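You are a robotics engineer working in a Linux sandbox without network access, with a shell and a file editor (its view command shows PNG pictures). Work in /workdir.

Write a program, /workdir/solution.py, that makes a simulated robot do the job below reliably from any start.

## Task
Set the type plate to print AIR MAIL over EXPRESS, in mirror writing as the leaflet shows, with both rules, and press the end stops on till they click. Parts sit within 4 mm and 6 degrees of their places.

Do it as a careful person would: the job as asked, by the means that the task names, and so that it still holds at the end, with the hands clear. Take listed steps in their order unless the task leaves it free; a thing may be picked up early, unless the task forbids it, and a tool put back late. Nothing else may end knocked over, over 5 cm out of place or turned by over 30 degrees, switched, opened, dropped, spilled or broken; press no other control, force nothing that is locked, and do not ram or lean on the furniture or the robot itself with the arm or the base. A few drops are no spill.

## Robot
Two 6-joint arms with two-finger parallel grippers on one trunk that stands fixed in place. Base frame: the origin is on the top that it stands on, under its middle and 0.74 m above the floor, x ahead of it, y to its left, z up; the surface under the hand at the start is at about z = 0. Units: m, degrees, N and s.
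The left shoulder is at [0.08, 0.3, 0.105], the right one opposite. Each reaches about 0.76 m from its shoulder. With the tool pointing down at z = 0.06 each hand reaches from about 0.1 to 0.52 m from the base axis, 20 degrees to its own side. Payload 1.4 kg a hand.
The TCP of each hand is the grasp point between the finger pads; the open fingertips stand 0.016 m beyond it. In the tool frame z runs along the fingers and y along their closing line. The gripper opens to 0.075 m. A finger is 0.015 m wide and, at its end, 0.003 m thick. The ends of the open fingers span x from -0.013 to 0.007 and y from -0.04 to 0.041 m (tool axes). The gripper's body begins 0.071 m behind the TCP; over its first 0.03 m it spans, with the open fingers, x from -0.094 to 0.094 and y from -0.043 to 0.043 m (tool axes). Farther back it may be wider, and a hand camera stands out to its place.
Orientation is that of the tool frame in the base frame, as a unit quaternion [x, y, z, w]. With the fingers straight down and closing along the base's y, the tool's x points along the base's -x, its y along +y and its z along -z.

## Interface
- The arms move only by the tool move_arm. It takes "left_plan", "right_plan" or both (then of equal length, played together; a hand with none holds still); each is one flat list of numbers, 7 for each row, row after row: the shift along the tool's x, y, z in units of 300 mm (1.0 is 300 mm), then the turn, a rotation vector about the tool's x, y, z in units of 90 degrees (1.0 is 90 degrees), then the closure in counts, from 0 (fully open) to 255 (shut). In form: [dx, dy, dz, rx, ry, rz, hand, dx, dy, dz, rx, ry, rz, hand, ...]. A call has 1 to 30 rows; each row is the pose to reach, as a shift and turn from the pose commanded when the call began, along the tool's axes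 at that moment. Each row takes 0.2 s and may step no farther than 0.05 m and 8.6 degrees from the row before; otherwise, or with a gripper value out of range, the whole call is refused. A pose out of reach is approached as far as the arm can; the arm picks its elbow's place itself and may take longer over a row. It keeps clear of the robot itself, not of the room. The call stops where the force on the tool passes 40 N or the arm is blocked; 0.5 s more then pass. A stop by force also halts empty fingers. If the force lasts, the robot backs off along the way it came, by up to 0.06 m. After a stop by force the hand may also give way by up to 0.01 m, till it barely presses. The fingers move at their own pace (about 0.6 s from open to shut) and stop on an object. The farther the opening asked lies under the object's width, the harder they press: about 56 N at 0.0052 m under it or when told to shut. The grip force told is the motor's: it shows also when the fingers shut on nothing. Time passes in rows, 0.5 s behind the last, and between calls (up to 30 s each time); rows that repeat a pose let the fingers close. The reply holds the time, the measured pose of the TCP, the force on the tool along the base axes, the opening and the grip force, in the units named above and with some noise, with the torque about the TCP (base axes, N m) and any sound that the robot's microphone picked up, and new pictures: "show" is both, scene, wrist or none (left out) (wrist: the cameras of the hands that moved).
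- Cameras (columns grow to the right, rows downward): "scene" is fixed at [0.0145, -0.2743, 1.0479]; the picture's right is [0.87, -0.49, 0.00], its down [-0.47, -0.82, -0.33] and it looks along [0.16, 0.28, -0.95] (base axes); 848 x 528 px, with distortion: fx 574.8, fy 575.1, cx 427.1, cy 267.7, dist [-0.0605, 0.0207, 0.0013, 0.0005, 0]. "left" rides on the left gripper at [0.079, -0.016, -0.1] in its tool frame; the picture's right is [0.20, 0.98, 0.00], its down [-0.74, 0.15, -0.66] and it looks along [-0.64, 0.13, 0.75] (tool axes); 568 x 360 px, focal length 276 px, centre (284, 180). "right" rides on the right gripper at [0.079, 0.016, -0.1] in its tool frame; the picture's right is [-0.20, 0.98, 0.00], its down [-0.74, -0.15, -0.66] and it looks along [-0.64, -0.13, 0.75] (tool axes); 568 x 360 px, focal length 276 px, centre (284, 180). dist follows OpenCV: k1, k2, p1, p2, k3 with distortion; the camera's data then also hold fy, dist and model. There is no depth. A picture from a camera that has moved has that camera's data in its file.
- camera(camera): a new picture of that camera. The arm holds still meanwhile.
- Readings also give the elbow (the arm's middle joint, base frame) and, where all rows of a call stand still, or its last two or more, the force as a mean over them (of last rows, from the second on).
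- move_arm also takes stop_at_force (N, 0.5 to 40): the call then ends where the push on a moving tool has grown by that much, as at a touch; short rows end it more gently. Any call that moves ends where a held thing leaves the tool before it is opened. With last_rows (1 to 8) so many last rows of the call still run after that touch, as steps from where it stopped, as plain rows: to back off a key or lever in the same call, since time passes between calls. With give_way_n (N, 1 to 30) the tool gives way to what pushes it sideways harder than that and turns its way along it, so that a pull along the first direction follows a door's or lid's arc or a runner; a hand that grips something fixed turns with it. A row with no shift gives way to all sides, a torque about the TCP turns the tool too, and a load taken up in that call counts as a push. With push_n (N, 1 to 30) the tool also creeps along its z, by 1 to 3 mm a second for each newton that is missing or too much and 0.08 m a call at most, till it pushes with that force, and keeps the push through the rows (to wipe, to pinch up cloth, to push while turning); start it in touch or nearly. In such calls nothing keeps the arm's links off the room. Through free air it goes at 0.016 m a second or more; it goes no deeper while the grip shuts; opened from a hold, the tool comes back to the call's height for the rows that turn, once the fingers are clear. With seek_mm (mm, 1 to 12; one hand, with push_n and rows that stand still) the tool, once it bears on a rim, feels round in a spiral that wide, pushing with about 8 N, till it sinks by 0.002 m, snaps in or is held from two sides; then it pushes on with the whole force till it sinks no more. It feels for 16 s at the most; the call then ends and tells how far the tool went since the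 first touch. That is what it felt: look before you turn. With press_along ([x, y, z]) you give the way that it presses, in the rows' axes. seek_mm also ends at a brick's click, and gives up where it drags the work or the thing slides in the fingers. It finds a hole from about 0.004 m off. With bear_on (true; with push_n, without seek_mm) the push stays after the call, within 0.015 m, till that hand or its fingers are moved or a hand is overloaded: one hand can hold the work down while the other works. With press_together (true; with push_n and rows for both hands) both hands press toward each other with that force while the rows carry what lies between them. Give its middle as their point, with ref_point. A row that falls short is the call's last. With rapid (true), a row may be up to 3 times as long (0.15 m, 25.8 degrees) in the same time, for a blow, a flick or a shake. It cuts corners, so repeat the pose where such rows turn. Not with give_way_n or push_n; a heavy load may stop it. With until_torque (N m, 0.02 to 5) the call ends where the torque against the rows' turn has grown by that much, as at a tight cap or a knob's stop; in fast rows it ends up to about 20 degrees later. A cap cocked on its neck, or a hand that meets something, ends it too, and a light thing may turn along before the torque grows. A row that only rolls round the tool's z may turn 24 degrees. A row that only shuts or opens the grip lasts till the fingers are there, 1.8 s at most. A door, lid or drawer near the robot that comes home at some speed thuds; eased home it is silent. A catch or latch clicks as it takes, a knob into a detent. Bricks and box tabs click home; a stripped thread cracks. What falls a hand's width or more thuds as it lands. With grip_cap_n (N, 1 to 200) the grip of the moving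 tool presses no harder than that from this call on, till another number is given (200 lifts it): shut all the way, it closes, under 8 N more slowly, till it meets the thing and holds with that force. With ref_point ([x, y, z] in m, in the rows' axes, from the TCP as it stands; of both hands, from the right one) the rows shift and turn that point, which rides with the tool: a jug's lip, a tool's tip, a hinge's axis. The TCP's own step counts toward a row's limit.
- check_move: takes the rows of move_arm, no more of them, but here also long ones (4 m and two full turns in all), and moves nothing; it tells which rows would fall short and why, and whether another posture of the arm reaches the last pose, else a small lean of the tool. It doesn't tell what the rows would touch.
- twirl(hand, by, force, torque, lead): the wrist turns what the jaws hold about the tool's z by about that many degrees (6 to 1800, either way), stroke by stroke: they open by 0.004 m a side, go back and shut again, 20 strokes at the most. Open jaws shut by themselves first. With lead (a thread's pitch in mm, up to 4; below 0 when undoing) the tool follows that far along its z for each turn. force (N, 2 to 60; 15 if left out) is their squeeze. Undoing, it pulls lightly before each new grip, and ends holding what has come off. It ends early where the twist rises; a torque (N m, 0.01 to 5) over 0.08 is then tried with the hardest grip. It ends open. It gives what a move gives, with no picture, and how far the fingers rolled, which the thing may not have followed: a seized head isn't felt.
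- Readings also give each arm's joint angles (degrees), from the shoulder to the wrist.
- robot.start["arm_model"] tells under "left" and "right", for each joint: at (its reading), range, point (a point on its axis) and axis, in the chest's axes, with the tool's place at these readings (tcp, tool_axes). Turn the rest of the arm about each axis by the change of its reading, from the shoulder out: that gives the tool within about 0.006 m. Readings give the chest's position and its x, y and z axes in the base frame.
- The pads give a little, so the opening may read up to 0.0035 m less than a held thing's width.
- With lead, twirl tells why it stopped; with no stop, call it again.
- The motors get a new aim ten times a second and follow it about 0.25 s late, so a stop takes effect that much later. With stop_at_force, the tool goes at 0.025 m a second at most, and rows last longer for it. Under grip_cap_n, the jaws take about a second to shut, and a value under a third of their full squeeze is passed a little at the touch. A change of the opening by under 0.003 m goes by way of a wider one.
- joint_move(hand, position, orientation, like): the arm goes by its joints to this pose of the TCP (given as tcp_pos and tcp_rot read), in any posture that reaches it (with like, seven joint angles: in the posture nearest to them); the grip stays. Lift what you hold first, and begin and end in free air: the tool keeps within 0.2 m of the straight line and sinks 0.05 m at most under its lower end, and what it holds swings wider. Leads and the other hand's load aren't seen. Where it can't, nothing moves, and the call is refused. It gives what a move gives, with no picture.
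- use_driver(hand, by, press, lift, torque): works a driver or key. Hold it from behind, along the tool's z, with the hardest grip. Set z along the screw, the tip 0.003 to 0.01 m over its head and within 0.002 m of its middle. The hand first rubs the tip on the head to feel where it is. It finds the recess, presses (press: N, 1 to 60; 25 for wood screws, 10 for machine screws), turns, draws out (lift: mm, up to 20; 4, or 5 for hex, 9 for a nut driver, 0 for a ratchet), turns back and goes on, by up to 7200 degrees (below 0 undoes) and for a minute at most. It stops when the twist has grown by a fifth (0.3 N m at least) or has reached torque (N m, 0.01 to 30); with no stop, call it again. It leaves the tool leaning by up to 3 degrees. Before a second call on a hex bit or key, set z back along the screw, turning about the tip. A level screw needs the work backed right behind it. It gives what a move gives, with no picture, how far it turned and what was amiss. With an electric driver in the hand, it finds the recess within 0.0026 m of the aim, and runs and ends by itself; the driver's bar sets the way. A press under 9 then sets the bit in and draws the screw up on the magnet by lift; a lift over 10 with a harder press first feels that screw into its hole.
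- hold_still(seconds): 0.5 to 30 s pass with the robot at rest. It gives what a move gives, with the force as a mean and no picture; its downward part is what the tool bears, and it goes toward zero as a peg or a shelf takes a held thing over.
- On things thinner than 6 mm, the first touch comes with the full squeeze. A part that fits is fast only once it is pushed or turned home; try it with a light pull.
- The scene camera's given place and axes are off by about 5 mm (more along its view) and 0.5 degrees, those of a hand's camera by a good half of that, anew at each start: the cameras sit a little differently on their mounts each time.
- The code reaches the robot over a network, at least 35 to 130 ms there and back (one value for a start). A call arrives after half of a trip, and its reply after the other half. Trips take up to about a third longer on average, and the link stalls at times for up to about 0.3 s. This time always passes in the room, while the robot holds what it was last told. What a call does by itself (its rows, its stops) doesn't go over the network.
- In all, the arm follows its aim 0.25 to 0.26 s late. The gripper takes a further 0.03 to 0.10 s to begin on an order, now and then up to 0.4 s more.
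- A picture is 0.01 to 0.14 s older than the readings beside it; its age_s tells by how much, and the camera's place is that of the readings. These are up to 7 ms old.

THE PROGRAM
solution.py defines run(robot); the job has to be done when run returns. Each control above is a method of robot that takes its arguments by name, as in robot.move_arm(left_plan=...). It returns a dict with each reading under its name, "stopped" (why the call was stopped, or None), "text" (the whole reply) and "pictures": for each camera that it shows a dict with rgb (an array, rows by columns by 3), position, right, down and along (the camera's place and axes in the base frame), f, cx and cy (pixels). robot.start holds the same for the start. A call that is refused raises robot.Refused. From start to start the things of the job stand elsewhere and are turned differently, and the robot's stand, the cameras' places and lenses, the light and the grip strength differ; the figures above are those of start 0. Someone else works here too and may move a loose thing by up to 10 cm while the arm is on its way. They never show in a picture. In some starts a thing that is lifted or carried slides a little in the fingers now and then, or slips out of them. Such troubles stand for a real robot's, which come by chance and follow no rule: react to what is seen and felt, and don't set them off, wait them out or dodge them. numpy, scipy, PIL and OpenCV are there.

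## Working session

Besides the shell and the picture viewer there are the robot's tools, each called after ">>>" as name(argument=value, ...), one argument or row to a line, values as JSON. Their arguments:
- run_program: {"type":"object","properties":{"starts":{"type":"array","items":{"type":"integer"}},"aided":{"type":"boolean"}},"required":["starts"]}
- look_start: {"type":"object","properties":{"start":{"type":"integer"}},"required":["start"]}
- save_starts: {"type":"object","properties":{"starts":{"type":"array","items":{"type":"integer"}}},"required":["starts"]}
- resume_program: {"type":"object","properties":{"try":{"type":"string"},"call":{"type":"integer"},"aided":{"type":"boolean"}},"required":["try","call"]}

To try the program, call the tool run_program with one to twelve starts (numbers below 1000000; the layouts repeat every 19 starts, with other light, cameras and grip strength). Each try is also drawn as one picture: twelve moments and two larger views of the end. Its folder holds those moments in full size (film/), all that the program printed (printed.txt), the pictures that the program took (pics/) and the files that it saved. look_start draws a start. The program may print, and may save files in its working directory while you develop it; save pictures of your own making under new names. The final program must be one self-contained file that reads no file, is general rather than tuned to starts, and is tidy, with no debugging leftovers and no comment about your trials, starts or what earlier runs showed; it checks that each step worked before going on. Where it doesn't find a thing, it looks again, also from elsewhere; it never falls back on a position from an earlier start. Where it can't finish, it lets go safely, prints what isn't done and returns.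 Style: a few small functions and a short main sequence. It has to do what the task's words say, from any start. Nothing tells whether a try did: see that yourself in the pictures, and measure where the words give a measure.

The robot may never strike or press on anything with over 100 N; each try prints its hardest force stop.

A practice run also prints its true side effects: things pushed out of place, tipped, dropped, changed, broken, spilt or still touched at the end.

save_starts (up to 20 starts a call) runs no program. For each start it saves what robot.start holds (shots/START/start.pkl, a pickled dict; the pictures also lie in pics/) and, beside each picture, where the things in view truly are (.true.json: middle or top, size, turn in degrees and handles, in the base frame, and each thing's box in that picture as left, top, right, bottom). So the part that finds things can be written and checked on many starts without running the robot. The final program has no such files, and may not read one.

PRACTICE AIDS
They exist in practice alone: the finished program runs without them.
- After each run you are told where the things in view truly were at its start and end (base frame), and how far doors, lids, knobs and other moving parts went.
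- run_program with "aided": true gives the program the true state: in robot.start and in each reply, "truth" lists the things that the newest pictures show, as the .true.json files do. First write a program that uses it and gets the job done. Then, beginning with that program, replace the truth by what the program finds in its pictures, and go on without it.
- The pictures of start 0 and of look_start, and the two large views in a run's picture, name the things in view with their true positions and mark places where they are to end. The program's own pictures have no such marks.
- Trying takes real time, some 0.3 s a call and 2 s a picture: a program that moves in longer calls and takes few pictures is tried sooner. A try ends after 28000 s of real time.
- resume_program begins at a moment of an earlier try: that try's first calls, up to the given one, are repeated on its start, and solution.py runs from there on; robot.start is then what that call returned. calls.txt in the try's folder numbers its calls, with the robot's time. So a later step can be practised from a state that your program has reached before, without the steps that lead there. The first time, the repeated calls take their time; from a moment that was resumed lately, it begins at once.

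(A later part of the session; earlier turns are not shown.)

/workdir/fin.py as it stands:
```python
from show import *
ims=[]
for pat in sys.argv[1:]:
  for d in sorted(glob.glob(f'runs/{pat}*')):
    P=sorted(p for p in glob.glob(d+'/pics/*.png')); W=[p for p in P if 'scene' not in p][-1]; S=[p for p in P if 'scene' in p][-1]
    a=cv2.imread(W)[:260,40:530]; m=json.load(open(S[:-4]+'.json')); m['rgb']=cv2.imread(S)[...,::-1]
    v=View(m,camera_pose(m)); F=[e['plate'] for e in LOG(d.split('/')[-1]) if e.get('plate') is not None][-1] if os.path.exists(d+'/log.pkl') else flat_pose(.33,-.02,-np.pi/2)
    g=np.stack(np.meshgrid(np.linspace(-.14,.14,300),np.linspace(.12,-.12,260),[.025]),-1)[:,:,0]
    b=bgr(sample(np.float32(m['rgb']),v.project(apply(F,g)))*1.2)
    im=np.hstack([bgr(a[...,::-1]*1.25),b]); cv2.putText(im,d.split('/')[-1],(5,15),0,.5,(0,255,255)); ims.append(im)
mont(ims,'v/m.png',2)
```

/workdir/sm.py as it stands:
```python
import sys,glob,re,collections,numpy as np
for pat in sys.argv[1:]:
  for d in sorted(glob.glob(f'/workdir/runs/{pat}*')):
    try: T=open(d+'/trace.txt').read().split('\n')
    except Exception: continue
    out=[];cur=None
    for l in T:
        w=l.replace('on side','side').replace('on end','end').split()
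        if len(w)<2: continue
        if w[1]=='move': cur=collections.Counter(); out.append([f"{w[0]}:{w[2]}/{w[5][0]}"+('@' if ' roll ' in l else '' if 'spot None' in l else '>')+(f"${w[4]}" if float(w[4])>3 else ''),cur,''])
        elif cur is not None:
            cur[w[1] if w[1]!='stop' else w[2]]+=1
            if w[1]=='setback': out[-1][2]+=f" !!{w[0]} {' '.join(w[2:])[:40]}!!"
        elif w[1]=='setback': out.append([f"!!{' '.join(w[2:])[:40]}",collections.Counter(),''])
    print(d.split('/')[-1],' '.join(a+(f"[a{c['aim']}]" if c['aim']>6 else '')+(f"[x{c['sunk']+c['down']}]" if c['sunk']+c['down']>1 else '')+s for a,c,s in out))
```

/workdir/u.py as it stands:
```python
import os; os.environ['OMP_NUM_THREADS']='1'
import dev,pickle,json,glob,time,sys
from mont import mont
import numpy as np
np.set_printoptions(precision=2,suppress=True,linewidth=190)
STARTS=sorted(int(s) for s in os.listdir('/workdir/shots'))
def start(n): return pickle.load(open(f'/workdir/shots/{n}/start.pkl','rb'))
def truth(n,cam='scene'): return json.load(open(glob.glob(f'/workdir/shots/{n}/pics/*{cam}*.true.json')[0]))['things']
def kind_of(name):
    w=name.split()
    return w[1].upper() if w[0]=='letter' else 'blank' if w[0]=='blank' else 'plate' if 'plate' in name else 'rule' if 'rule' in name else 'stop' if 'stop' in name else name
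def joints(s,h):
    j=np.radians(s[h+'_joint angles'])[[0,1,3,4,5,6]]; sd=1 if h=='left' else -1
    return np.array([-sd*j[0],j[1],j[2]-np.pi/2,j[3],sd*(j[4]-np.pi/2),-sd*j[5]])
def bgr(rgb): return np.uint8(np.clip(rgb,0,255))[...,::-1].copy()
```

```bash
cd /workdir && cat src/h_bench.py src/i_plan.py
```

```text
# ---------------------------------------------------------------- the map of the table

AREA_CENTRE, AREA_HALF, CELL = np.array([0.3, 0.0]), 0.8, 5 * MM
IN_SIGHT = np.array([0.005] * 3 + [0.04] * 3)
ROUGHLY = 3 * IN_SIGHT
AREA_SHAPE = (round(2 * AREA_HALF / CELL) + 1,) * 2


def map_value(grid, points):
    cells = np.clip(np.round((points[..., :2] - AREA_CENTRE + AREA_HALF) / CELL).astype(int), 0, AREA_SHAPE[0] - 1)
    return grid[cells[..., 1], cells[..., 0]]


def distance_from(mask):
    """Each cell's distance from a region of the map; negative inside it."""
    return (ndimage.distance_transform_edt(~mask) - ndimage.distance_transform_edt(mask)) * CELL if mask.any() else 1.0 + mask


def is_bare(view, part):
    """Whether the picture shows the table where this part should be."""
    pixels = view.project(apply(part.frame, part.shape.corners * [0.6, 0.6, 0.4] + UP * 6 * MM))
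    pixels = np.linspace(pixels, pixels[::-1], 7)
    clear = sample(view.clear, pixels) > 0.99
    return clear.mean() > 0.5 and is_green(sample(view.rgb, pixels))[clear].mean() > 0.8


class Bench:
    """What is known of the table: the plate, the parts set in it, the loose parts, free ground and tall things."""

    def __init__(self):
        self.plate, self.way_round, self.placed, self.parts = None, 0, [], []
        self.known, self.green, self.white = np.zeros((3,) + AREA_SHAPE, bool)
        self.free_room = self.tall_room = self.table_room = None
        self.failures, self.dropped = [], False

    def note_plate(self, view):
        """Find the plate in the fixed camera's view; once the hands have seen it, only a clear shift near by counts."""
        centre, half = (self.plate[:3, 3], 0.26) if self.way_round else (AREA_CENTRE, 0.55)
        rough, score = find_plate(view, centre, half)
        if score < 1.5:
            return False
        frame = self.fit_outline(view, nearest_half_turn(rough, self.plate) if self.way_round else rough, ON_TABLE, (8, 5, 3))
        if self.way_round and (np.abs(untwist(inv(self.plate) @ frame)) < [10 * MM] * 3 + [3 * DEG] * 3).all():
            return False
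        self.plate = frame
        return True

    def fit_outline(self, view, rough, leeway, reaches):
        return fit_edges(view.silhouettes().without(self.placed_hulls(rough)), plate_outline, rough, leeway, reaches).frame

    def seek_plate(self, view):
        """The best fit of the plate near its place on the map and, while it is empty, also the other way round."""
        rough = find_plate(view, self.plate[:3, 3], 0.25, yaw_of(self.plate) + YAWS[:5] - YAWS[2])[0]
        outline = self.fit_outline(view, rough, ROUGHLY, (48, 32, 24, 16, 16, 10, 6, 3))
        steps = np.arange(-20, 21, 5) if self.placed else (0, -4, 4)
        shifts = [shift(x * MM, y * MM) for x, y in itertools.product(steps, steps)]
        return [max((self.fit_plate(view, guess @ offset, ROUGHLY) for offset in shifts), key=lambda fit: fit.hits)
                for guess in [outline] + [outline @ HALF_TURN] * (not self.placed)]

    def fit_plate(self, view, guess, leeway):
        """Fit the plate by those of its edges that its parts leave in sight, and by the nearer letters."""
        eye = apply(inv(guess), view.camera[:3, 3])
        rows = plate_edges(eye)
        rows = [rows[sample(view.without(self.placed_hulls(guess), 3).clear, view.project(apply(guess, rows[:, :3]))) > 0.99]]
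        for part in self.placed:
            if part.kind in GLYPHS and unit(eye - part.place - UP * RELIEF)[2] > 0.5:
                ink = part.shape.edges(eye - part.place)
                rows.append(ink[(ink[:, 9:] == RED).all(1)][::3] + np.r_[part.place, np.zeros(9)])
        return fit_edges(view, lambda _: np.vstack(rows), guess, leeway, (7, 5, 3, 2))

    def note_ground(self, view):
        """Map the bare table, where it ends, and the white boards that stand on it."""
        plan = Plan(view, AREA_CENTRE, AREA_HALF, CELL, 0.0)
        self.known |= plan.clear
        self.green[plan.clear] = plan.green[plan.clear]
        self.white[plan.clear] = (~plan.green & ~plan.warm & (plan.bright > 140))[plan.clear]
        nearest = tuple(ndimage.distance_transform_edt(~self.known, return_distances=False, return_indices=True))
        table = np.uint8(self.green[nearest])
        if self.plate is not None:
            corners = apply(self.plate, box(*PLATE_HALF + 25 * MM, 0, 0))[:4, :2]
            cv2.fillConvexPoly(table, np.int32((corners - plan.origin) / CELL), 1)
        beyond = cv2.morphologyEx(1 - table, cv2.MORPH_OPEN, cv2.getStructuringElement(cv2.MORPH_ELLIPSE, (11, 11))) > 0
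        white, boards = np.uint8(self.white & beyond), np.zeros(AREA_SHAPE, np.uint8)
        for outline in cv2.findContours(cv2.dilate(white, np.ones((3, 3))), cv2.RETR_EXTERNAL, cv2.CHAIN_APPROX_SIMPLE)[0]:
            if cv2.contourArea(outline) * CELL ** 2 > 0.006:
                cv2.fillConvexPoly(boards, cv2.convexHull(outline), 1)
        self.tall_room, self.table_room = distance_from(beyond & (boards > 0)[nearest]), distance_from(beyond)
        self.free_room = distance_from(~ndimage.median_filter(self.green, 3))

    def note_parts(self, view, centre, half):
        """Bring the loose parts round this point up to date; returns those that were seen."""
        if self.plate is not None:
            view = view.without([apply(self.plate, PLATE_HULL)] + self.placed_hulls(self.plate), 0)
        seen = []
        for found in find_parts(view, centre, half):
            found.seen_close = view.pixel_size(found.place) < MM and unit(view.camera[:3, 3] - found.place)[2] > 0.6
            part = next((part for part in self.parts if part.matches(found)), found)
            if part is found:
                self.parts.append(found)
            else:
                part.merge(found)
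            seen.append(part)
        self.parts = [part for part in self.parts if (part in seen or not is_bare(view, part)) and not self.overlaps(part)]
        return [part for part in seen if part in self.parts]

    def find_strays(self, view):
        """The blocks that have fallen on the plate."""
        view, foot = view.without(self.placed_hulls(self.plate)), PLATE_FLOOR + 2 * MM
        found = find_blocks(view, Plan(view, self.plate[:3, 3], 0.13, 2 * MM, foot + 0.6 * BODY), foot)
        return [part for part in found if box_distance(part.place, self.plate, PLATE_HULL) < 5 * MM]

    def overlaps(self, part):
        """Whether the plate, a rule or the foot of an arm is where this part seemed to be."""
        boxes = [(rule.frame, rule.shape.hull) for rule in self.parts if rule.kind == "rule" and part.kind != "rule"]
        boxes += [(self.plate, PLATE_HULL)] * (self.plate is not None)
        boxes += [(shift(*arm_root(side)[:2]), ARM_FOOT) for side in SIDES.values()]
        return any(box_distance(part.place, frame, hull) < 8 * MM for frame, hull in boxes)

    def forget(self, part):
        self.parts = [other for other in self.parts if other is not part]

    def placed_hulls(self, plate):
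        return [apply(plate @ part.frame, part.shape.hull) for part in self.placed]

    def room(self, points, but=None):
        """Distance from these points to all that lies on the table."""
        boxes = [(part.frame, part.shape.hull) for part in self.parts if part is not but] + [(self.plate, PLATE_HULL)]
        boxes += [(self.plate @ part.frame, part.shape.hull) for part in self.placed]
        return np.min([box_distance(points, frame, hull) for frame, hull in boxes], 0)

    def free_frames(self, kind):
        """Poses on the bare table, twelve yaws for each spot, and the room that a part would have in them."""
        spots = np.mgrid[0.12:0.66:0.045, -0.54:0.55:0.045].reshape(2, -1).T
        spots = spots[map_value(self.free_room, spots) > 30 * MM]
        frames = np.array([[flat_pose(*spot, yaw) for yaw in YAWS[::6]] for spot in spots]).reshape(-1, 12, 4, 4)
        points = apply(frames, SHAPES[kind].outline)
        room = np.minimum(map_value(self.free_room, points), self.room(points)).min(-1)
        keep = room.max(1) > 18 * MM
        return frames[keep], room[keep]
# ---------------------------------------------------------------- choosing grips and paths

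HOVER, TIP_HEIGHT, FINGER_GAP = 50 * MM, 11 * MM, 8 * MM
REGRIP_COST, TOO_COSTLY = 1.0, 20.0
LEANS = (-30, -15, 0, 15, 25, 35, 45, 50, 54)
ROLL, ROLLING_GRIPS = 72 * DEG, [(0, 42), (0, 50), (180, -30), (180, -22)]
SKEWS = np.radians([0, -15, 15, -28, 28, -40, 40])
PAD = np.array([[7, 0, -20], [7, 0, 16], [-5.5, 0, 16], [-37.4, 0, -20]]) * MM
# Balls round the hand, in the tool frame; points of the right hand, and how far they keep from a post of the robot.
HAND_POINTS = np.array([[0, 0, 0], [-30, 0, -40], [85, 0, -112], [-40, 0, -85]]) * MM
HAND_RADII = np.array([28, 45, 35, 58]) * MM
POST_POINTS = np.array([[0, 0, 0], [-30, 0, -40], [105, 23, -107], [-28, 0, -80]]) * MM
POST_DISTANCES = np.array([75, 80, 66, 130]) * MM
BOARD_SLOPE, TUCKED_REACH = 0.15, 0.29


@dataclass(eq=False)
class Grip:
    """The tool's pose in the frame of a part, the width held, and whether it serves to set the part or to roll it."""
    tool: np.ndarray
    width: float
    cost: float = 0.0
    use: str = None
    middle: np.ndarray = None

    def swing(self, skew):
        """How a part moves that lies askew between the pads when they shut."""
        return shift(*self.middle) @ flat_pose(0, 0, skew) @ shift(*-self.middle)

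    def opening(self, skew):
        return self.width + 2 * FINGER_GAP + 30 * MM * np.tan(np.abs(skew))


@dataclass
class Move:
    """A pick; the part is then set in the plate, rolled over, or put on the table for a new grip."""
    cost: float
    arm: Arm
    part: Part
    frame: np.ndarray
    grip: Grip
    skew: float
    goal: np.ndarray
    use: str
    toppled: bool

    def tool(self, frame):
        """Where the hand takes the part from this pose."""
        return frame @ self.grip.swing(self.skew) @ self.grip.tool


def pad_pose(lean):
    """Tool pose at which the pads lie over the middle of a part, their tips above the rim of a channel."""
    tool = tool_pose((0, 0, 0), 0, lean)
    outline = apply(tool, np.linspace(PAD[:-1], PAD[1:], 40).reshape(-1, 3))
    height = TIP_HEIGHT - outline[:, 2].min()
    touching = outline[outline[:, 2] + height <= BODY, 0]
    return shift(-(touching.min() + touching.max()) / 2, 0, height) @ tool


@lru_cache(maxsize=None)
def grips_for(kind):
    """A rule is set held off its middle, so that the camera sees one end; a block, a little away from its neighbour."""
    grips, shape, block = [], SHAPES[kind], kind in BLOCK_KINDS
    offsets = (-30, -68, 68) if kind == "rule" else (0,)
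    for quarter, lean, offset in itertools.product(range(0, 4, 1 if block else 2), LEANS, offsets):
        side = flat_pose(0, 0, quarter * np.pi / 2)
        middle = apply(side, [(offset - 6 * (block and lean > 45)) * MM, 0, 0]) - [3 * MM * (block and quarter % 2 == 0), 0, 0]
        cost = 0.3 * ((lean - 12) / 30) ** 2 + 0.8 * (lean > 45) + 0.6 * (offset != offsets[0])
        sets = quarter % 2 == 0 and offset == offsets[0] and lean in ((15, 25, 35) if block else (0, 15, 25))
        tool = shift(*middle) @ side @ pad_pose(lean * DEG)
        grips.append(Grip(tool, 2 * shape.half[1 - quarter % 2], cost, "set" if sets else None, middle))
    for heading, lean in ROLLING_GRIPS * block:
        tool = tool_pose(UP * shape.height / 2, heading * DEG, lean * DEG) @ shift(-1 * MM, 0, -14 * MM)
        grips.append(Grip(tool, 2 * shape.half[1], 0.4, "roll", np.zeros(3)))
    return grips


def tipped(kind):
    """Pose of a part that has been rolled forward so far that it falls on its next face."""
    frame = pose(turn((0, ROLL, 0)))
    return raised(frame, -apply(frame, SHAPES[kind].corners)[:, 2].min())


def drawn_back(tools, height):
    """Raised by that much and, where the fingers lean far forward, also backed off, so as to stay within reach."""
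    tools = raised(tools, height)
    tools[..., :2, 3] -= 0.5 * height * tools[..., :2, 2] * (tools[..., 2:3, 0] < -np.sin(40 * DEG))
    return tools


def squeeze(room, comfort):
    """A cost that is nought with comfortable room, one with none, and grows fast beyond."""
    return np.clip(1 - room / comfort, 0, None) ** 3


def arm_balls(side, tools, joints):
    """Middles and radii of balls round the hand, the wrist's motor and the forearm."""
    swing, pitch = joints[..., 0], joints[..., 1:4].sum(-1)
    outward = np.stack([np.cos(swing) * np.sin(pitch), np.sin(swing) * np.sin(pitch), np.cos(pitch)], -1)
    wrist = apply(tools, -(TOOL_OFFSET @ TOOL_AXES)[None])
    forearm = wrist + (arm_root(side) - wrist) * [[0.2, 0.2, 0], [0.4, 0.4, 0]]
    points = np.concatenate([apply(tools, HAND_POINTS), wrist + 0.06 * outward[..., None, :], forearm], -2)
    return points, np.append(HAND_RADII, [0.04] * 3)


def board_room(bench, points, radii):
    """Distance of some balls from the boards, which lean backward."""
    return (map_value(bench.tall_room, points) + BOARD_SLOPE * points[..., 2] - radii).min(-1)


def post_distances(side, points):
    """Distances from the arm's own axis, from the trunk and, less some room, from the other arm's axis."""
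    posts = (arm_root(side), 0), (np.zeros(3), 0), (arm_root(-side), 30 * MM)
    return np.min([np.linalg.norm((points - post)[..., :2], axis=-1) - more for post, more in posts], 0)


def pose_cost(arm, bench, tools, board_comfort=30 * MM, edge_cost=1.5):
    """How near a stack of tool poses comes to the joints' limits, the robot itself, the boards and the table's edge."""
    joints = arm.calibration.joints(tools)
    cost = np.where(joint_room(joints) < 1.5 * DEG, 1e3, 3 * squeeze(joint_room(joints), 16 * DEG))
    posts = post_distances(arm.side, apply(tools, POST_POINTS * [1, -arm.side, 1])) - POST_DISTANCES
    points, radii = arm_balls(arm.side, tools, joints)
    if arm.held:
        load = apply(tools @ arm.hold, arm.held.shape.outline)
        posts = np.concatenate([posts, post_distances(arm.side, load) - 55 * MM], -1)
        points, radii = np.concatenate([points, load], -2), np.append(radii, np.zeros(load.shape[-2]))
    overhang = np.minimum(radii - map_value(bench.table_room, points), post_distances(arm.side, points) + radii - TUCKED_REACH)
    cost += edge_cost * np.clip(overhang.max(-1) / (30 * MM), 0, 1)
    return cost + 3 * squeeze(posts.min(-1), 25 * MM) + 3 * squeeze(board_room(bench, points, radii), board_comfort)


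def grip_cost(arm, bench, frames, grip, but=None, skews=0.0, in_plate=False):
    """Cost of holding a part so, in each of a stack of poses, and of lifting it from there."""
    tools = frames @ grip.tool
    cost = grip.cost + np.maximum(pose_cost(arm, bench, tools), pose_cost(arm, bench, drawn_back(tools, HOVER)))
    for tool, penalty in [failure for other, *failure in bench.failures if other is arm]:
        alike = (tools[..., :3, :3] * tool[:3, :3]).sum((-1, -2)) > 1 + 2 * np.cos(8 * DEG)
        cost += penalty * (alike & (np.linalg.norm(tools[..., :3, 3] - tool[:3, 3], axis=-1) < 18 * MM))
    camera = apply(tools, np.array([[75, 0, -100]]) * MM)
    cost += 3 * squeeze(np.minimum(bench.room(camera, but), camera[..., 2])[..., 0] - 22 * MM, 12 * MM)
    if in_plate:
        return cost
    across = np.multiply.outer(grip.opening(skews) / 2 + 3 * MM, [[0, 1, 0], [0, -1, 0]] * 3)
    fingers = across + np.repeat([[0, 0, 12], [-15, 0, 0], [-35, 0, -20]], 2, 0) * MM
    return cost + 3 * squeeze(bench.room(apply(tools, fingers), but).min(-1) - 7 * MM, 8 * MM)


def picking_costs(arm, bench, part, grip):
    """Cost of a grip for each frame in which the part looks the same, and for each skew."""
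    skews = SKEWS[:{"rule": None, "stop": 1}.get(part.kind, 3)]
    frames, halfway = (part.alike()[:, None] @ [grip.swing(share * skew) for skew in skews] for share in (1, 0.5))
    swept = bench.room(apply(np.array([frames, halfway]), part.shape.outline), part).min((0, -1))
    return grip_cost(arm, bench, frames, grip, part, skews) + (skews != 0) * (0.5 + 3 * np.abs(skews) + 5 * squeeze(swept, 20 * MM))


def last_move(bench, arm, grip, kind, slot):
    """Cost and goal of the move that sets a part in its slot or, if it has none, rolls it over on the table."""
    if grip.use != ("roll" if slot is None else "set"):
        return np.inf, None
    if slot is not None:
        return grip_cost(arm, bench, bench.plate @ slot[None], grip, in_plate=True)[0], bench.plate @ slot
    frames, room = bench.free_frames(kind)
    goals = frames @ shift(-10 * MM) @ tipped(kind)
    cost = grip_cost(arm, bench, goals, grip) + lying_cost(bench, frames, room)
    return cost.min(), goals.reshape(-1, 4, 4)[cost.argmin()]


def plan_move(bench, arms, parts, slot):
    """The first move on the cheapest way of one of these like parts to its last move, with up to two regrips."""
    kind = parts[0].kind
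    ways = [(arm, grip) for arm in arms for grip in grips_for(kind)]
    ending, goals = zip(*[last_move(bench, arm, grip, kind, slot) for arm, grip in ways])
    ending = np.array(ending)
    picking = [np.array([picking_costs(arm, bench, part, grip) for arm, grip in ways]) for part in parts]
    staging, spots = np.full(len(ways), np.inf), [None] * len(ways)
    direct = ending + (np.inf if parts[0].astray else 0)
    if min((costs[..., 0].min(1) + direct).min() for costs in picking) > ending.min() + REGRIP_COST:
        staging, spots = staging_costs(bench, ways, kind, ending)
    moves = []
    for part, costs in zip(parts, picking):
        regrip = staging + REGRIP_COST * (1 + part.regrips)
        total = costs + regrip[:, None, None]
        total[..., 0] = costs[..., 0] + np.minimum(direct, regrip)[:, None]
        way, alike, skew = np.unravel_index(total.argmin(), total.shape)
        arm, grip = ways[way]
        goal, use = (goals[way], grip.use) if skew == 0 and direct[way] <= regrip[way] else (spots[way], None)
        moves.append(Move(total.min(), arm, part, part.alike()[alike], grip, SKEWS[skew], goal, use, slot is None))
    return min(moves, key=lambda move: move.cost)


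def lying_cost(bench, frames, room):
    return 2 * squeeze(room - 15 * MM, 25 * MM) + 0.3 * np.linalg.norm(frames[..., :2, 3] - bench.plate[:2, 3], axis=-1)


def staging_costs(bench, ways, kind, ending):
    """For each way to hold a part: the cost of going on by way of a spot on the table, and the best spot."""
    frames, room = bench.free_frames(kind)
    if not len(frames):
        return np.full(len(ways), np.inf), [None] * len(ways)
    holding = np.array([grip_cost(arm, bench, frames, grip) for arm, grip in ways])
    lying = lying_cost(bench, frames, room)
    onward = ending
    for _ in range(2):
        value = (holding + onward[:, None, None]).min(0)
        value = np.min([np.roll(value, 12 * k // SHAPES[kind].turns, 1) for k in range(SHAPES[kind].turns)], 0)
        via = (holding + lying + value).reshape(len(ways), -1)
        onward = np.minimum(ending, via.min(1) + REGRIP_COST)
    return via.min(1), frames.reshape(-1, 4, 4)[via.argmin(1)]


def polar(side, tool):
    """A tool pose as swing, radius, height, heading against the swing, and tilt."""
    out = tool[:3, 3] - arm_root(side)
    swing, heading = np.arctan2(out[1], out[0]), yaw_of(tool @ np.diag([-1.0, 1, -1, 1]))
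    tilt = turn_vector(turn(-UP * heading) @ tool[:3, :3] @ np.diag([-1.0, 1, -1]))
    return np.array([swing, np.hypot(*out[:2]), tool[2, 3], wrap(heading - swing), *tilt])


def from_polar(side, numbers):
    swing, radius, height, heading = numbers[:4]
    place = arm_root(side) * [1, 1, 0] + [radius * np.cos(swing), radius * np.sin(swing), height]
    return pose(turn(UP * (swing + heading)) @ turn(numbers[4:]) @ np.diag([-1.0, 1, -1]), place)


def follow(side, route):
    """Closely spaced poses along a route that is given in polar numbers."""
    poses = []
    for a, b in zip(route, route[1:]):
        change = b - a
        length = np.linalg.norm(change[:3] * [max(a[1], b[1]), 1, 1])
        count = int(max(length / (29 * MM), np.linalg.norm([change[0] + change[3], *change[4:]]) / (7.2 * DEG))) + 1
        poses += [from_polar(side, a + change * (k + 1) / count) for k in range(count)]
    return np.array(poses)


def plan_path(arm, bench, goal):
    """Poses round the arm's axis to the goal, drawn in or out for the swing as far as it takes to keep clear."""
    first, last = polar(arm.side, arm.tool), polar(arm.side, goal)
    paths = [follow(arm.side, [first, last])]
    if pose_cost(arm, bench, paths[0], 90 * MM).max() < 0.3:
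        return paths[0]
    for radius, shares in itertools.product((0.225, 0.28, 0.34, 0.42), ([0, 1], [0, 0.7], [0.3, 1], [0.3, 0.7])):
        corners = first + np.outer(shares, last - first)
        corners[:, 1], corners[:, 5] = radius, corners[:, 5].clip(-30 * DEG, 0)
        paths.append(follow(arm.side, [first, *corners, last]))
    return min(paths, key=lambda path: (pose_cost(arm, bench, path) + 0.3 * pose_cost(arm, bench, path, 90 * MM) + 0.08).sum())


def plan_look(arm, bench, point, height, aside=0.0, back=0.0):
    """Cost and pose for a steep look at a point, if possible turned aside and drawn back by that much."""
    swing = polar(arm.side, shift(*point))[0]
    options = np.array(list(itertools.product(np.radians(range(-105, 106, 15)), np.radians([-20, 0, 15, 30, 45]),
                                              (0, 0.04, 0.08, 0.13, 0.18))))
    tools = np.array([tool_pose(point, swing + heading, lean) for heading, lean, _ in options])
    tools[:, :2, 3] -= options[:, 2:] * np.column_stack([np.cos(swing + options[:, 0]), np.sin(swing + options[:, 0])])
    tools[:, 2, 3] = height
    cost = pose_cost(arm, bench, tools, edge_cost=9) + np.abs(options - [aside, 0, back]) @ [0.4, 0.6, 6]
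    return cost.min(), tools[cost.argmin()]


def tucked_pose(side, swing):
    return from_polar(side, [swing, 0.225, 0.14, 0, 0, -25 * DEG, 0])


def parking_swing(arm, bench, widest=75 * DEG):
    """How far the tucked arm can swing outward before it nears a board or wall."""
    swings = arm.side * np.arange(0, widest + DEG, 5 * DEG)
    tools = np.array([tucked_pose(arm.side, swing) for swing in swings])
    room = board_room(bench, *arm_balls(arm.side, tools, inverse(arm.side, tools)))
    return swings[max(0, np.cumprod(room > 50 * MM).sum() - 1)]
```

>>> run_program(
  starts=[0,9],
)

```text
start 0: the program ran to its end; ended at 2932 s after 1302 calls; force stops 0; side effects: none; picture: runs/042_start0/film.png
truly, at the start (base frame, m): type plate middle [0.31, 0.0, 0.011], turned -90.0 degrees; letter a type block middle [0.433, 0.103, 0.012], turned -48.0 degrees; letter i type block middle [0.332, -0.412, 0.012], turned 22.0 degrees; letter r type block middle [0.269, 0.234, 0.012], turned -133.0 degrees; blank type block middle [0.427, -0.328, 0.01], turned 73.0 degrees; letter m type block middle [0.19, 0.047, 0.012], turned 34.0 degrees; letter a type block middle [0.419, 0.274, 0.012], turned -14.0 degrees; letter i type block middle [0.467, 0.351, 0.012], turned -58.0 degrees; letter l type block middle [0.232, 0.163, 0.012], turned -139.0 degrees; letter e type block middle [0.382, -0.359, 0.012], turned -10.0 degrees; letter x type block middle [0.453, 0.017, 0.012], turned 150.0 degrees; letter p type block middle [0.173, -0.117, 0.012], turned 129.0 degrees; letter r type block middle [0.255, 0.359, 0.012], turned -62.0 degrees; letter e type block middle [0.501, -0.072, 0.012], turned 25.0 degrees; letter s type block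 middle [0.225, -0.23, 0.012], turned 123.0 degrees; letter s type block middle [0.397, -0.23, 0.012], turned 25.0 degrees
truly, at the end (base frame, m): type plate middle [0.31, 0.0, 0.011], turned -90.0 degrees; letter a type block middle [0.336, -0.082, 0.021], turned -90.0 degrees; letter i type block middle [0.336, 0.038, 0.021], turned 90.0 degrees; letter r type block middle [0.336, -0.042, 0.021], turned -90.0 degrees; blank type block middle [0.336, -0.022, 0.019], turned -90.0 degrees; letter m type block middle [0.336, -0.002, 0.021], turned -90.0 degrees; letter a type block middle [0.336, 0.018, 0.021], turned -90.0 degrees; letter i type block middle [0.336, -0.062, 0.021], turned -90.0 degrees; letter l type block middle [0.336, 0.058, 0.021], turned -90.0 degrees; letter e type block middle [0.284, -0.072, 0.021], turned -90.0 degrees; letter x type block middle [0.284, -0.052, 0.021], turned 90.0 degrees; letter p type block middle [0.284, -0.032, 0.021], turned -90.0 degrees; letter r type block middle [0.284, -0.012, 0.021], turned -90.0 degrees; letter e type block middle [0.242, 0.012, 0.027], turned 14.0 degrees; letter s type block middle [0.225, -0.23, 0.012], turned 123.0 degrees; letter s type block middle [0.397, -0.23, 0.012], turned 25.0 degrees
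drop 0 A [-43. -28.]
Setback: dropped.
drop 1 I [-12.  24.]
Setback: dropped.
drop 2 R [-28.   2.]
Setback: dropped.
drop 3 blank [-33.  59.]
Setback: dropped.
Setback: the part lies otherwise.
drop 4 M [-71. -55.]
Setback: dropped.
drop 5 A [ 35. -23.]
Setback: dropped.
drop 6 I [-72. -65.]
Setback: dropped.
drop 7 L [-59. -45.]
Setback: dropped.
drop 8 E [-86.  47.]
Setback: dropped.
drop 9 X [-82. -29.]
Setback: dropped.
drop 10 P [-88. -28.]
Setback: dropped.
drop 11 R [-70. -62.]
Setback: dropped.
drop 12 E [-33. -63.]
Setback: dropped.
Giving up: no E is found.
Not set: E, S, S, rule, rule, stop, stop

start 9: the program ran to its end; ended at 1938 s after 1090 calls; force stops 0; side effects: none; picture: runs/042_start9/film.png
truly, at the start (base frame, m): type plate middle [0.36, 0.25, 0.011], turned -90.0 degrees; letter a type block middle [0.446, 0.609, 0.012], turned 42.0 degrees; letter i type block middle [0.307, 0.098, 0.012], turned 60.0 degrees; letter r type block middle [0.247, 0.378, 0.012], turned -103.0 degrees; blank type block middle [0.361, -0.151, 0.01], turned 40.0 degrees; letter m type block middle [0.261, 0.432, 0.012], turned 38.0 degrees; letter a type block middle [0.141, 0.427, 0.012], turned 18.0 degrees; letter i type block middle [0.344, 0.438, 0.012], turned 149.0 degrees; letter l type block middle [0.307, 0.491, 0.012], turned 139.0 degrees; letter e type block middle [0.194, 0.266, 0.012], turned -161.0 degrees; letter x type block middle [0.405, 0.425, 0.012], turned 124.0 degrees; letter p type block middle [0.488, 0.087, 0.012], turned 109.0 degrees; letter r type block middle [0.438, 0.556, 0.012], turned -86.0 degrees; letter e type block middle [0.503, 0.161, 0.012], turned -21.0 degrees; letter s type block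 middle [0.186, 0.098, 0.012], turned -32.0 degrees; letter s type block middle [0.407, 0.016, 0.012], turned 43.0 degrees
truly, at the end (base frame, m): type plate middle [0.36, 0.25, 0.011], turned -90.0 degrees; letter a type block middle [0.386, 0.168, 0.021], turned -90.0 degrees; letter i type block middle [0.386, 0.288, 0.021], turned 90.0 degrees; letter r type block middle [0.386, 0.208, 0.021], turned -90.0 degrees; blank type block middle [0.386, 0.228, 0.019], turned -90.0 degrees; letter m type block middle [0.386, 0.248, 0.021], turned -90.0 degrees; letter a type block middle [0.386, 0.268, 0.021], turned -90.0 degrees; letter i type block middle [0.386, 0.188, 0.021], turned 90.0 degrees; letter l type block middle [0.386, 0.308, 0.021], turned -90.0 degrees; letter e type block middle [0.334, 0.258, 0.021], turned -90.0 degrees; letter x type block middle [0.334, 0.198, 0.021], turned -90.0 degrees; letter p type block middle [0.334, 0.218, 0.021], turned -90.0 degrees; letter r type block middle [0.334, 0.238, 0.021], turned -90.0 degrees; letter e type block middle [0.334, 0.178, 0.021], turned -90.0 degrees; letter s type block middle [0.334, 0.278, 0.021], turned 90.0 degrees; letter s type block middle [0.334, 0.298, 0.021], turned 90.0 degrees
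drop 0 A [-43. -28.]
Setback: dropped.
drop 1 I [-41.  22.]
Setback: dropped.
drop 2 R [-12.  24.]
Setback: dropped.
drop 3 blank [-28.   2.]
Setback: dropped.
drop 4 M [-33.  59.]
Setback: dropped.
Setback: the part is not the one expected.
drop 5 A [ 35. -23.]
Setback: dropped.
drop 6 I [-72. -65.]
Setback: dropped.
drop 7 L [-59. -45.]
Setback: dropped.
drop 8 E [ 84. -38.]
Setback: dropped.
drop 9 X [-82. -29.]
Setback: dropped.
drop 10 P [-88. -28.]
Setback: dropped.
Setback: the part is not the one expected.
drop 11 R [-33. -63.]
Setback: dropped.
drop 12 E [  4. -69.]
Setback: dropped.
drop 13 S [ 53. -63.]
Setback: dropped.
drop 14 S [-74. -34.]
Setback: dropped.
The plate is set.
```

```bash
cd /workdir && python3 sm.py 042; python3 fin.py 042_start0 042_start9; ls -la v/m.png; cat show.py tr.sh
```

```text
042_start0 15:A/l !!22 dropped!! 27:A/l> 35:A/r 62:I/r !!69 dropped!! 74:I/l> 82:I/l 112:R/l !!119 dropped!! 124:side/l> 132:R/r 162:blank/r !!169 dropped!! 174:blank/l> 182:blank/l !!184 the part lies otherwise!! 186:blank/l[a8][x2] 231:M/l !!238 dropped!! 244:L/l> 252:side/l> 260:side/l@ 269:side/r@ 277:M/l 304:A/l !!311 dropped!! 316:A/l> 324:A/l 351:I/l !!358 dropped!! 364:I/l> 372:I/r 405:L/r !!412 dropped!! 417:blank/l> 426:side/l> 434:side/r@ 442:L/l> 450:L/l 477:E/r> 485:E/l !!492 dropped!! 497:E/r> 505:E/r 538:X/l !!545 dropped!! 552:end/l> 560:end/l@ 568:X/l> 576:X/r 603:P/r !!610 dropped!! 615:L/l> 624:side/r@ 632:P/r 662:R/l> 670:R/l !!677 dropped!! 682:side/l> 691:blank/l@ 702:side/l@ 710:R/l> 718:R/r 745:E/r> 753:E/l !!760 dropped!!
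042_start9 15:A/l !!22 dropped!! 27:A/l> 35:A/l 62:I/l !!69 dropped!! 74:L/l> 82:I/l 106:R/l !!113 dropped!! 118:R/l> 126:R/l 150:blank/r> 158:blank/l !!165 dropped!! 170:blank/l> 178:blank/l 202:M/l !!209 dropped!! 214:side/l> 223:blank/l@ !!224 the part is not the one expected!! 226:end/l>$3.02 234:end/l@ 243:side/l@ 251:M/l 275:A/l> 283:A/l !!290 dropped!! 295:A/l> 303:A/l 327:I/l !!334 dropped!! 339:I/l> 347:I/l 374:L/l !!381 dropped!! 388:end/l> 397:side/l@ 405:L/l 429:E/l !!436 dropped!! 441:E/l> 449:E/l[x2] 485:X/l !!492 dropped!! 499:side/l> 507:side/l@ 515:X/l 545:P/l !!552 dropped!! 559:blank/l@ 567:end/l@ !!568 the part is not the one expected!! 570:side/r@ 578:P/l> 586:P/l 610:R/l !!617 dropped!! 624:side/l> 633:side/l@ 641:R/l 665:E/l !!672 dropped!! 679:side/r@ 689:E/l 716:S/l !!723 dropped!! 728:S/l>$6.26 736:S/l 760:S/l !!768 dropped!! 773:S/l> 781:S/l 808:rule/l 826:rule/l 844:stop/l 864:stop/l
-rw-r--r-- 1 agent agent 545207 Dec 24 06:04 v/m.png
from u import *
import cv2
_B=dev.module('z')
from built import *
import built
built.trace=lambda *a:None
U=np.r_[[1/MM]*3,[1/DEG]*3]
def rdir(n): return glob.glob(f'/workdir/runs/{n}*')[0]
def LOG(n):
    d=rdir(n); f=open(d+'/log.pkl','rb'); L=[]
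    while True:
        try: L.append(pickle.load(f))
        except Exception: break
    if isinstance(L[0],list): return L[0]
    idx={}
    for j in sorted(glob.glob(d+'/pics/*.json')):
        if 'true' in j: continue
        m=json.load(open(j))
        if 'position' in m: idx[tuple(np.round(list(m['position'])+list(m['right'])+[m.get('age_s',0)],4))]=j[:-5]+'.png'
    for e in L:
        if e.get('pic'): p=e['pic']; e['file']=idx.get(tuple(np.round(list(p['position'])+list(p['right'])+[p.get('age_s',0)],4)))
    return L
def pic(e):
    if 'rgb' in e['pic']: return e['pic']
    return dict(e['pic'],rgb=cv2.imread(e['file'])[...,::-1])
def vw(e): T=e['tool']; return View(pic(e),T@e['mount'],e['gains']).without([apply(T,b) for b in hand_bodies(e['opening'])],3)
def draw(v,F,E,im,S,reach=2):
    e,n,t,f=find_edges(v,F,E,reach); p=v.project(apply(F,e[:,:3]))
    for a,b,nn,ff in zip(p,t,n,f): cv2.circle(im,tuple(np.round((a+.5)*S-.5).astype(int).tolist()),2 if S>2 else 1,(0,255,0) if ff and abs((a-b)@nn)<.9 else (255,0,255),-1)
def bench_of(e):
    b=Bench(); b.plate=e['plate']; b.placed=[Part(k,F) for k,F in e['set']]; return b
def platefit(e,v):
    keep=[]; f0=built.fit_edges
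    def spy(v,m,*a): keep.append(m(None)); return f0(v,m,*a)
    built.fit_edges=spy; f=bench_of(e).fit_plate(v,e['plate'],IN_SIGHT/[1,1,1,2,2,2]); built.fit_edges=f0
    return f,keep[0]
def ov(e,S=2,crop=None,plate=True,marks=True):
    T=e['tool']; v=vw(e)
    im=cv2.resize(bgr(pic(e)['rgb']*e['gains']*1.2),None,fx=S,fy=S,interpolation=cv2.INTER_CUBIC)
    if marks:
        cs,_=cv2.findContours(np.uint8(cv2.resize(v.clear,None,fx=S,fy=S)<.5),0,1); cv2.drawContours(im,cs,-1,(255,200,0),1)
        F=e['frame'] if 'frame' in e else T@e['H'] if 'H' in e else None
        if F is not None: draw(v,F,SHAPES[e['kind']].edges(apply(inv(F),v.camera[:3,3])),im,S); v=v.without([apply(F,SHAPES[e['kind']].hull)])
        if plate: f,lm=platefit(e,v); draw(v,f.frame,lm,im,S)
    if crop: x0,y0,x1,y1=crop; im=im[int(y0*S):int(y1*S),int(x0*S):int(x1*S)].copy()
    cv2.putText(im,f"{e.get('n','')} {e['tag']}",(5,15),0,.5,(0,255,255),1); return im
if __name__=='__main__':
    L=LOG(sys.argv[1])
    mont([ov(L[abs(int(i))],float(sys.argv[3]),eval(sys.argv[4]),marks=i[0]!='-') for i in sys.argv[5:]],'v/m.png',int(sys.argv[2]))
#!/bin/bash
# tr.sh RUN regex [from] [to]
grep -E "^[0-9]+ ($2)" runs/$1*/trace.txt | awk -v a=${3:-0} -v b=${4:-99999} '$1>=a && $1<=b' | sed -E 's/ +/ /g; s/\[ /[/g; s/ \]/]/g' | cut -c1-${W:-170}
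```

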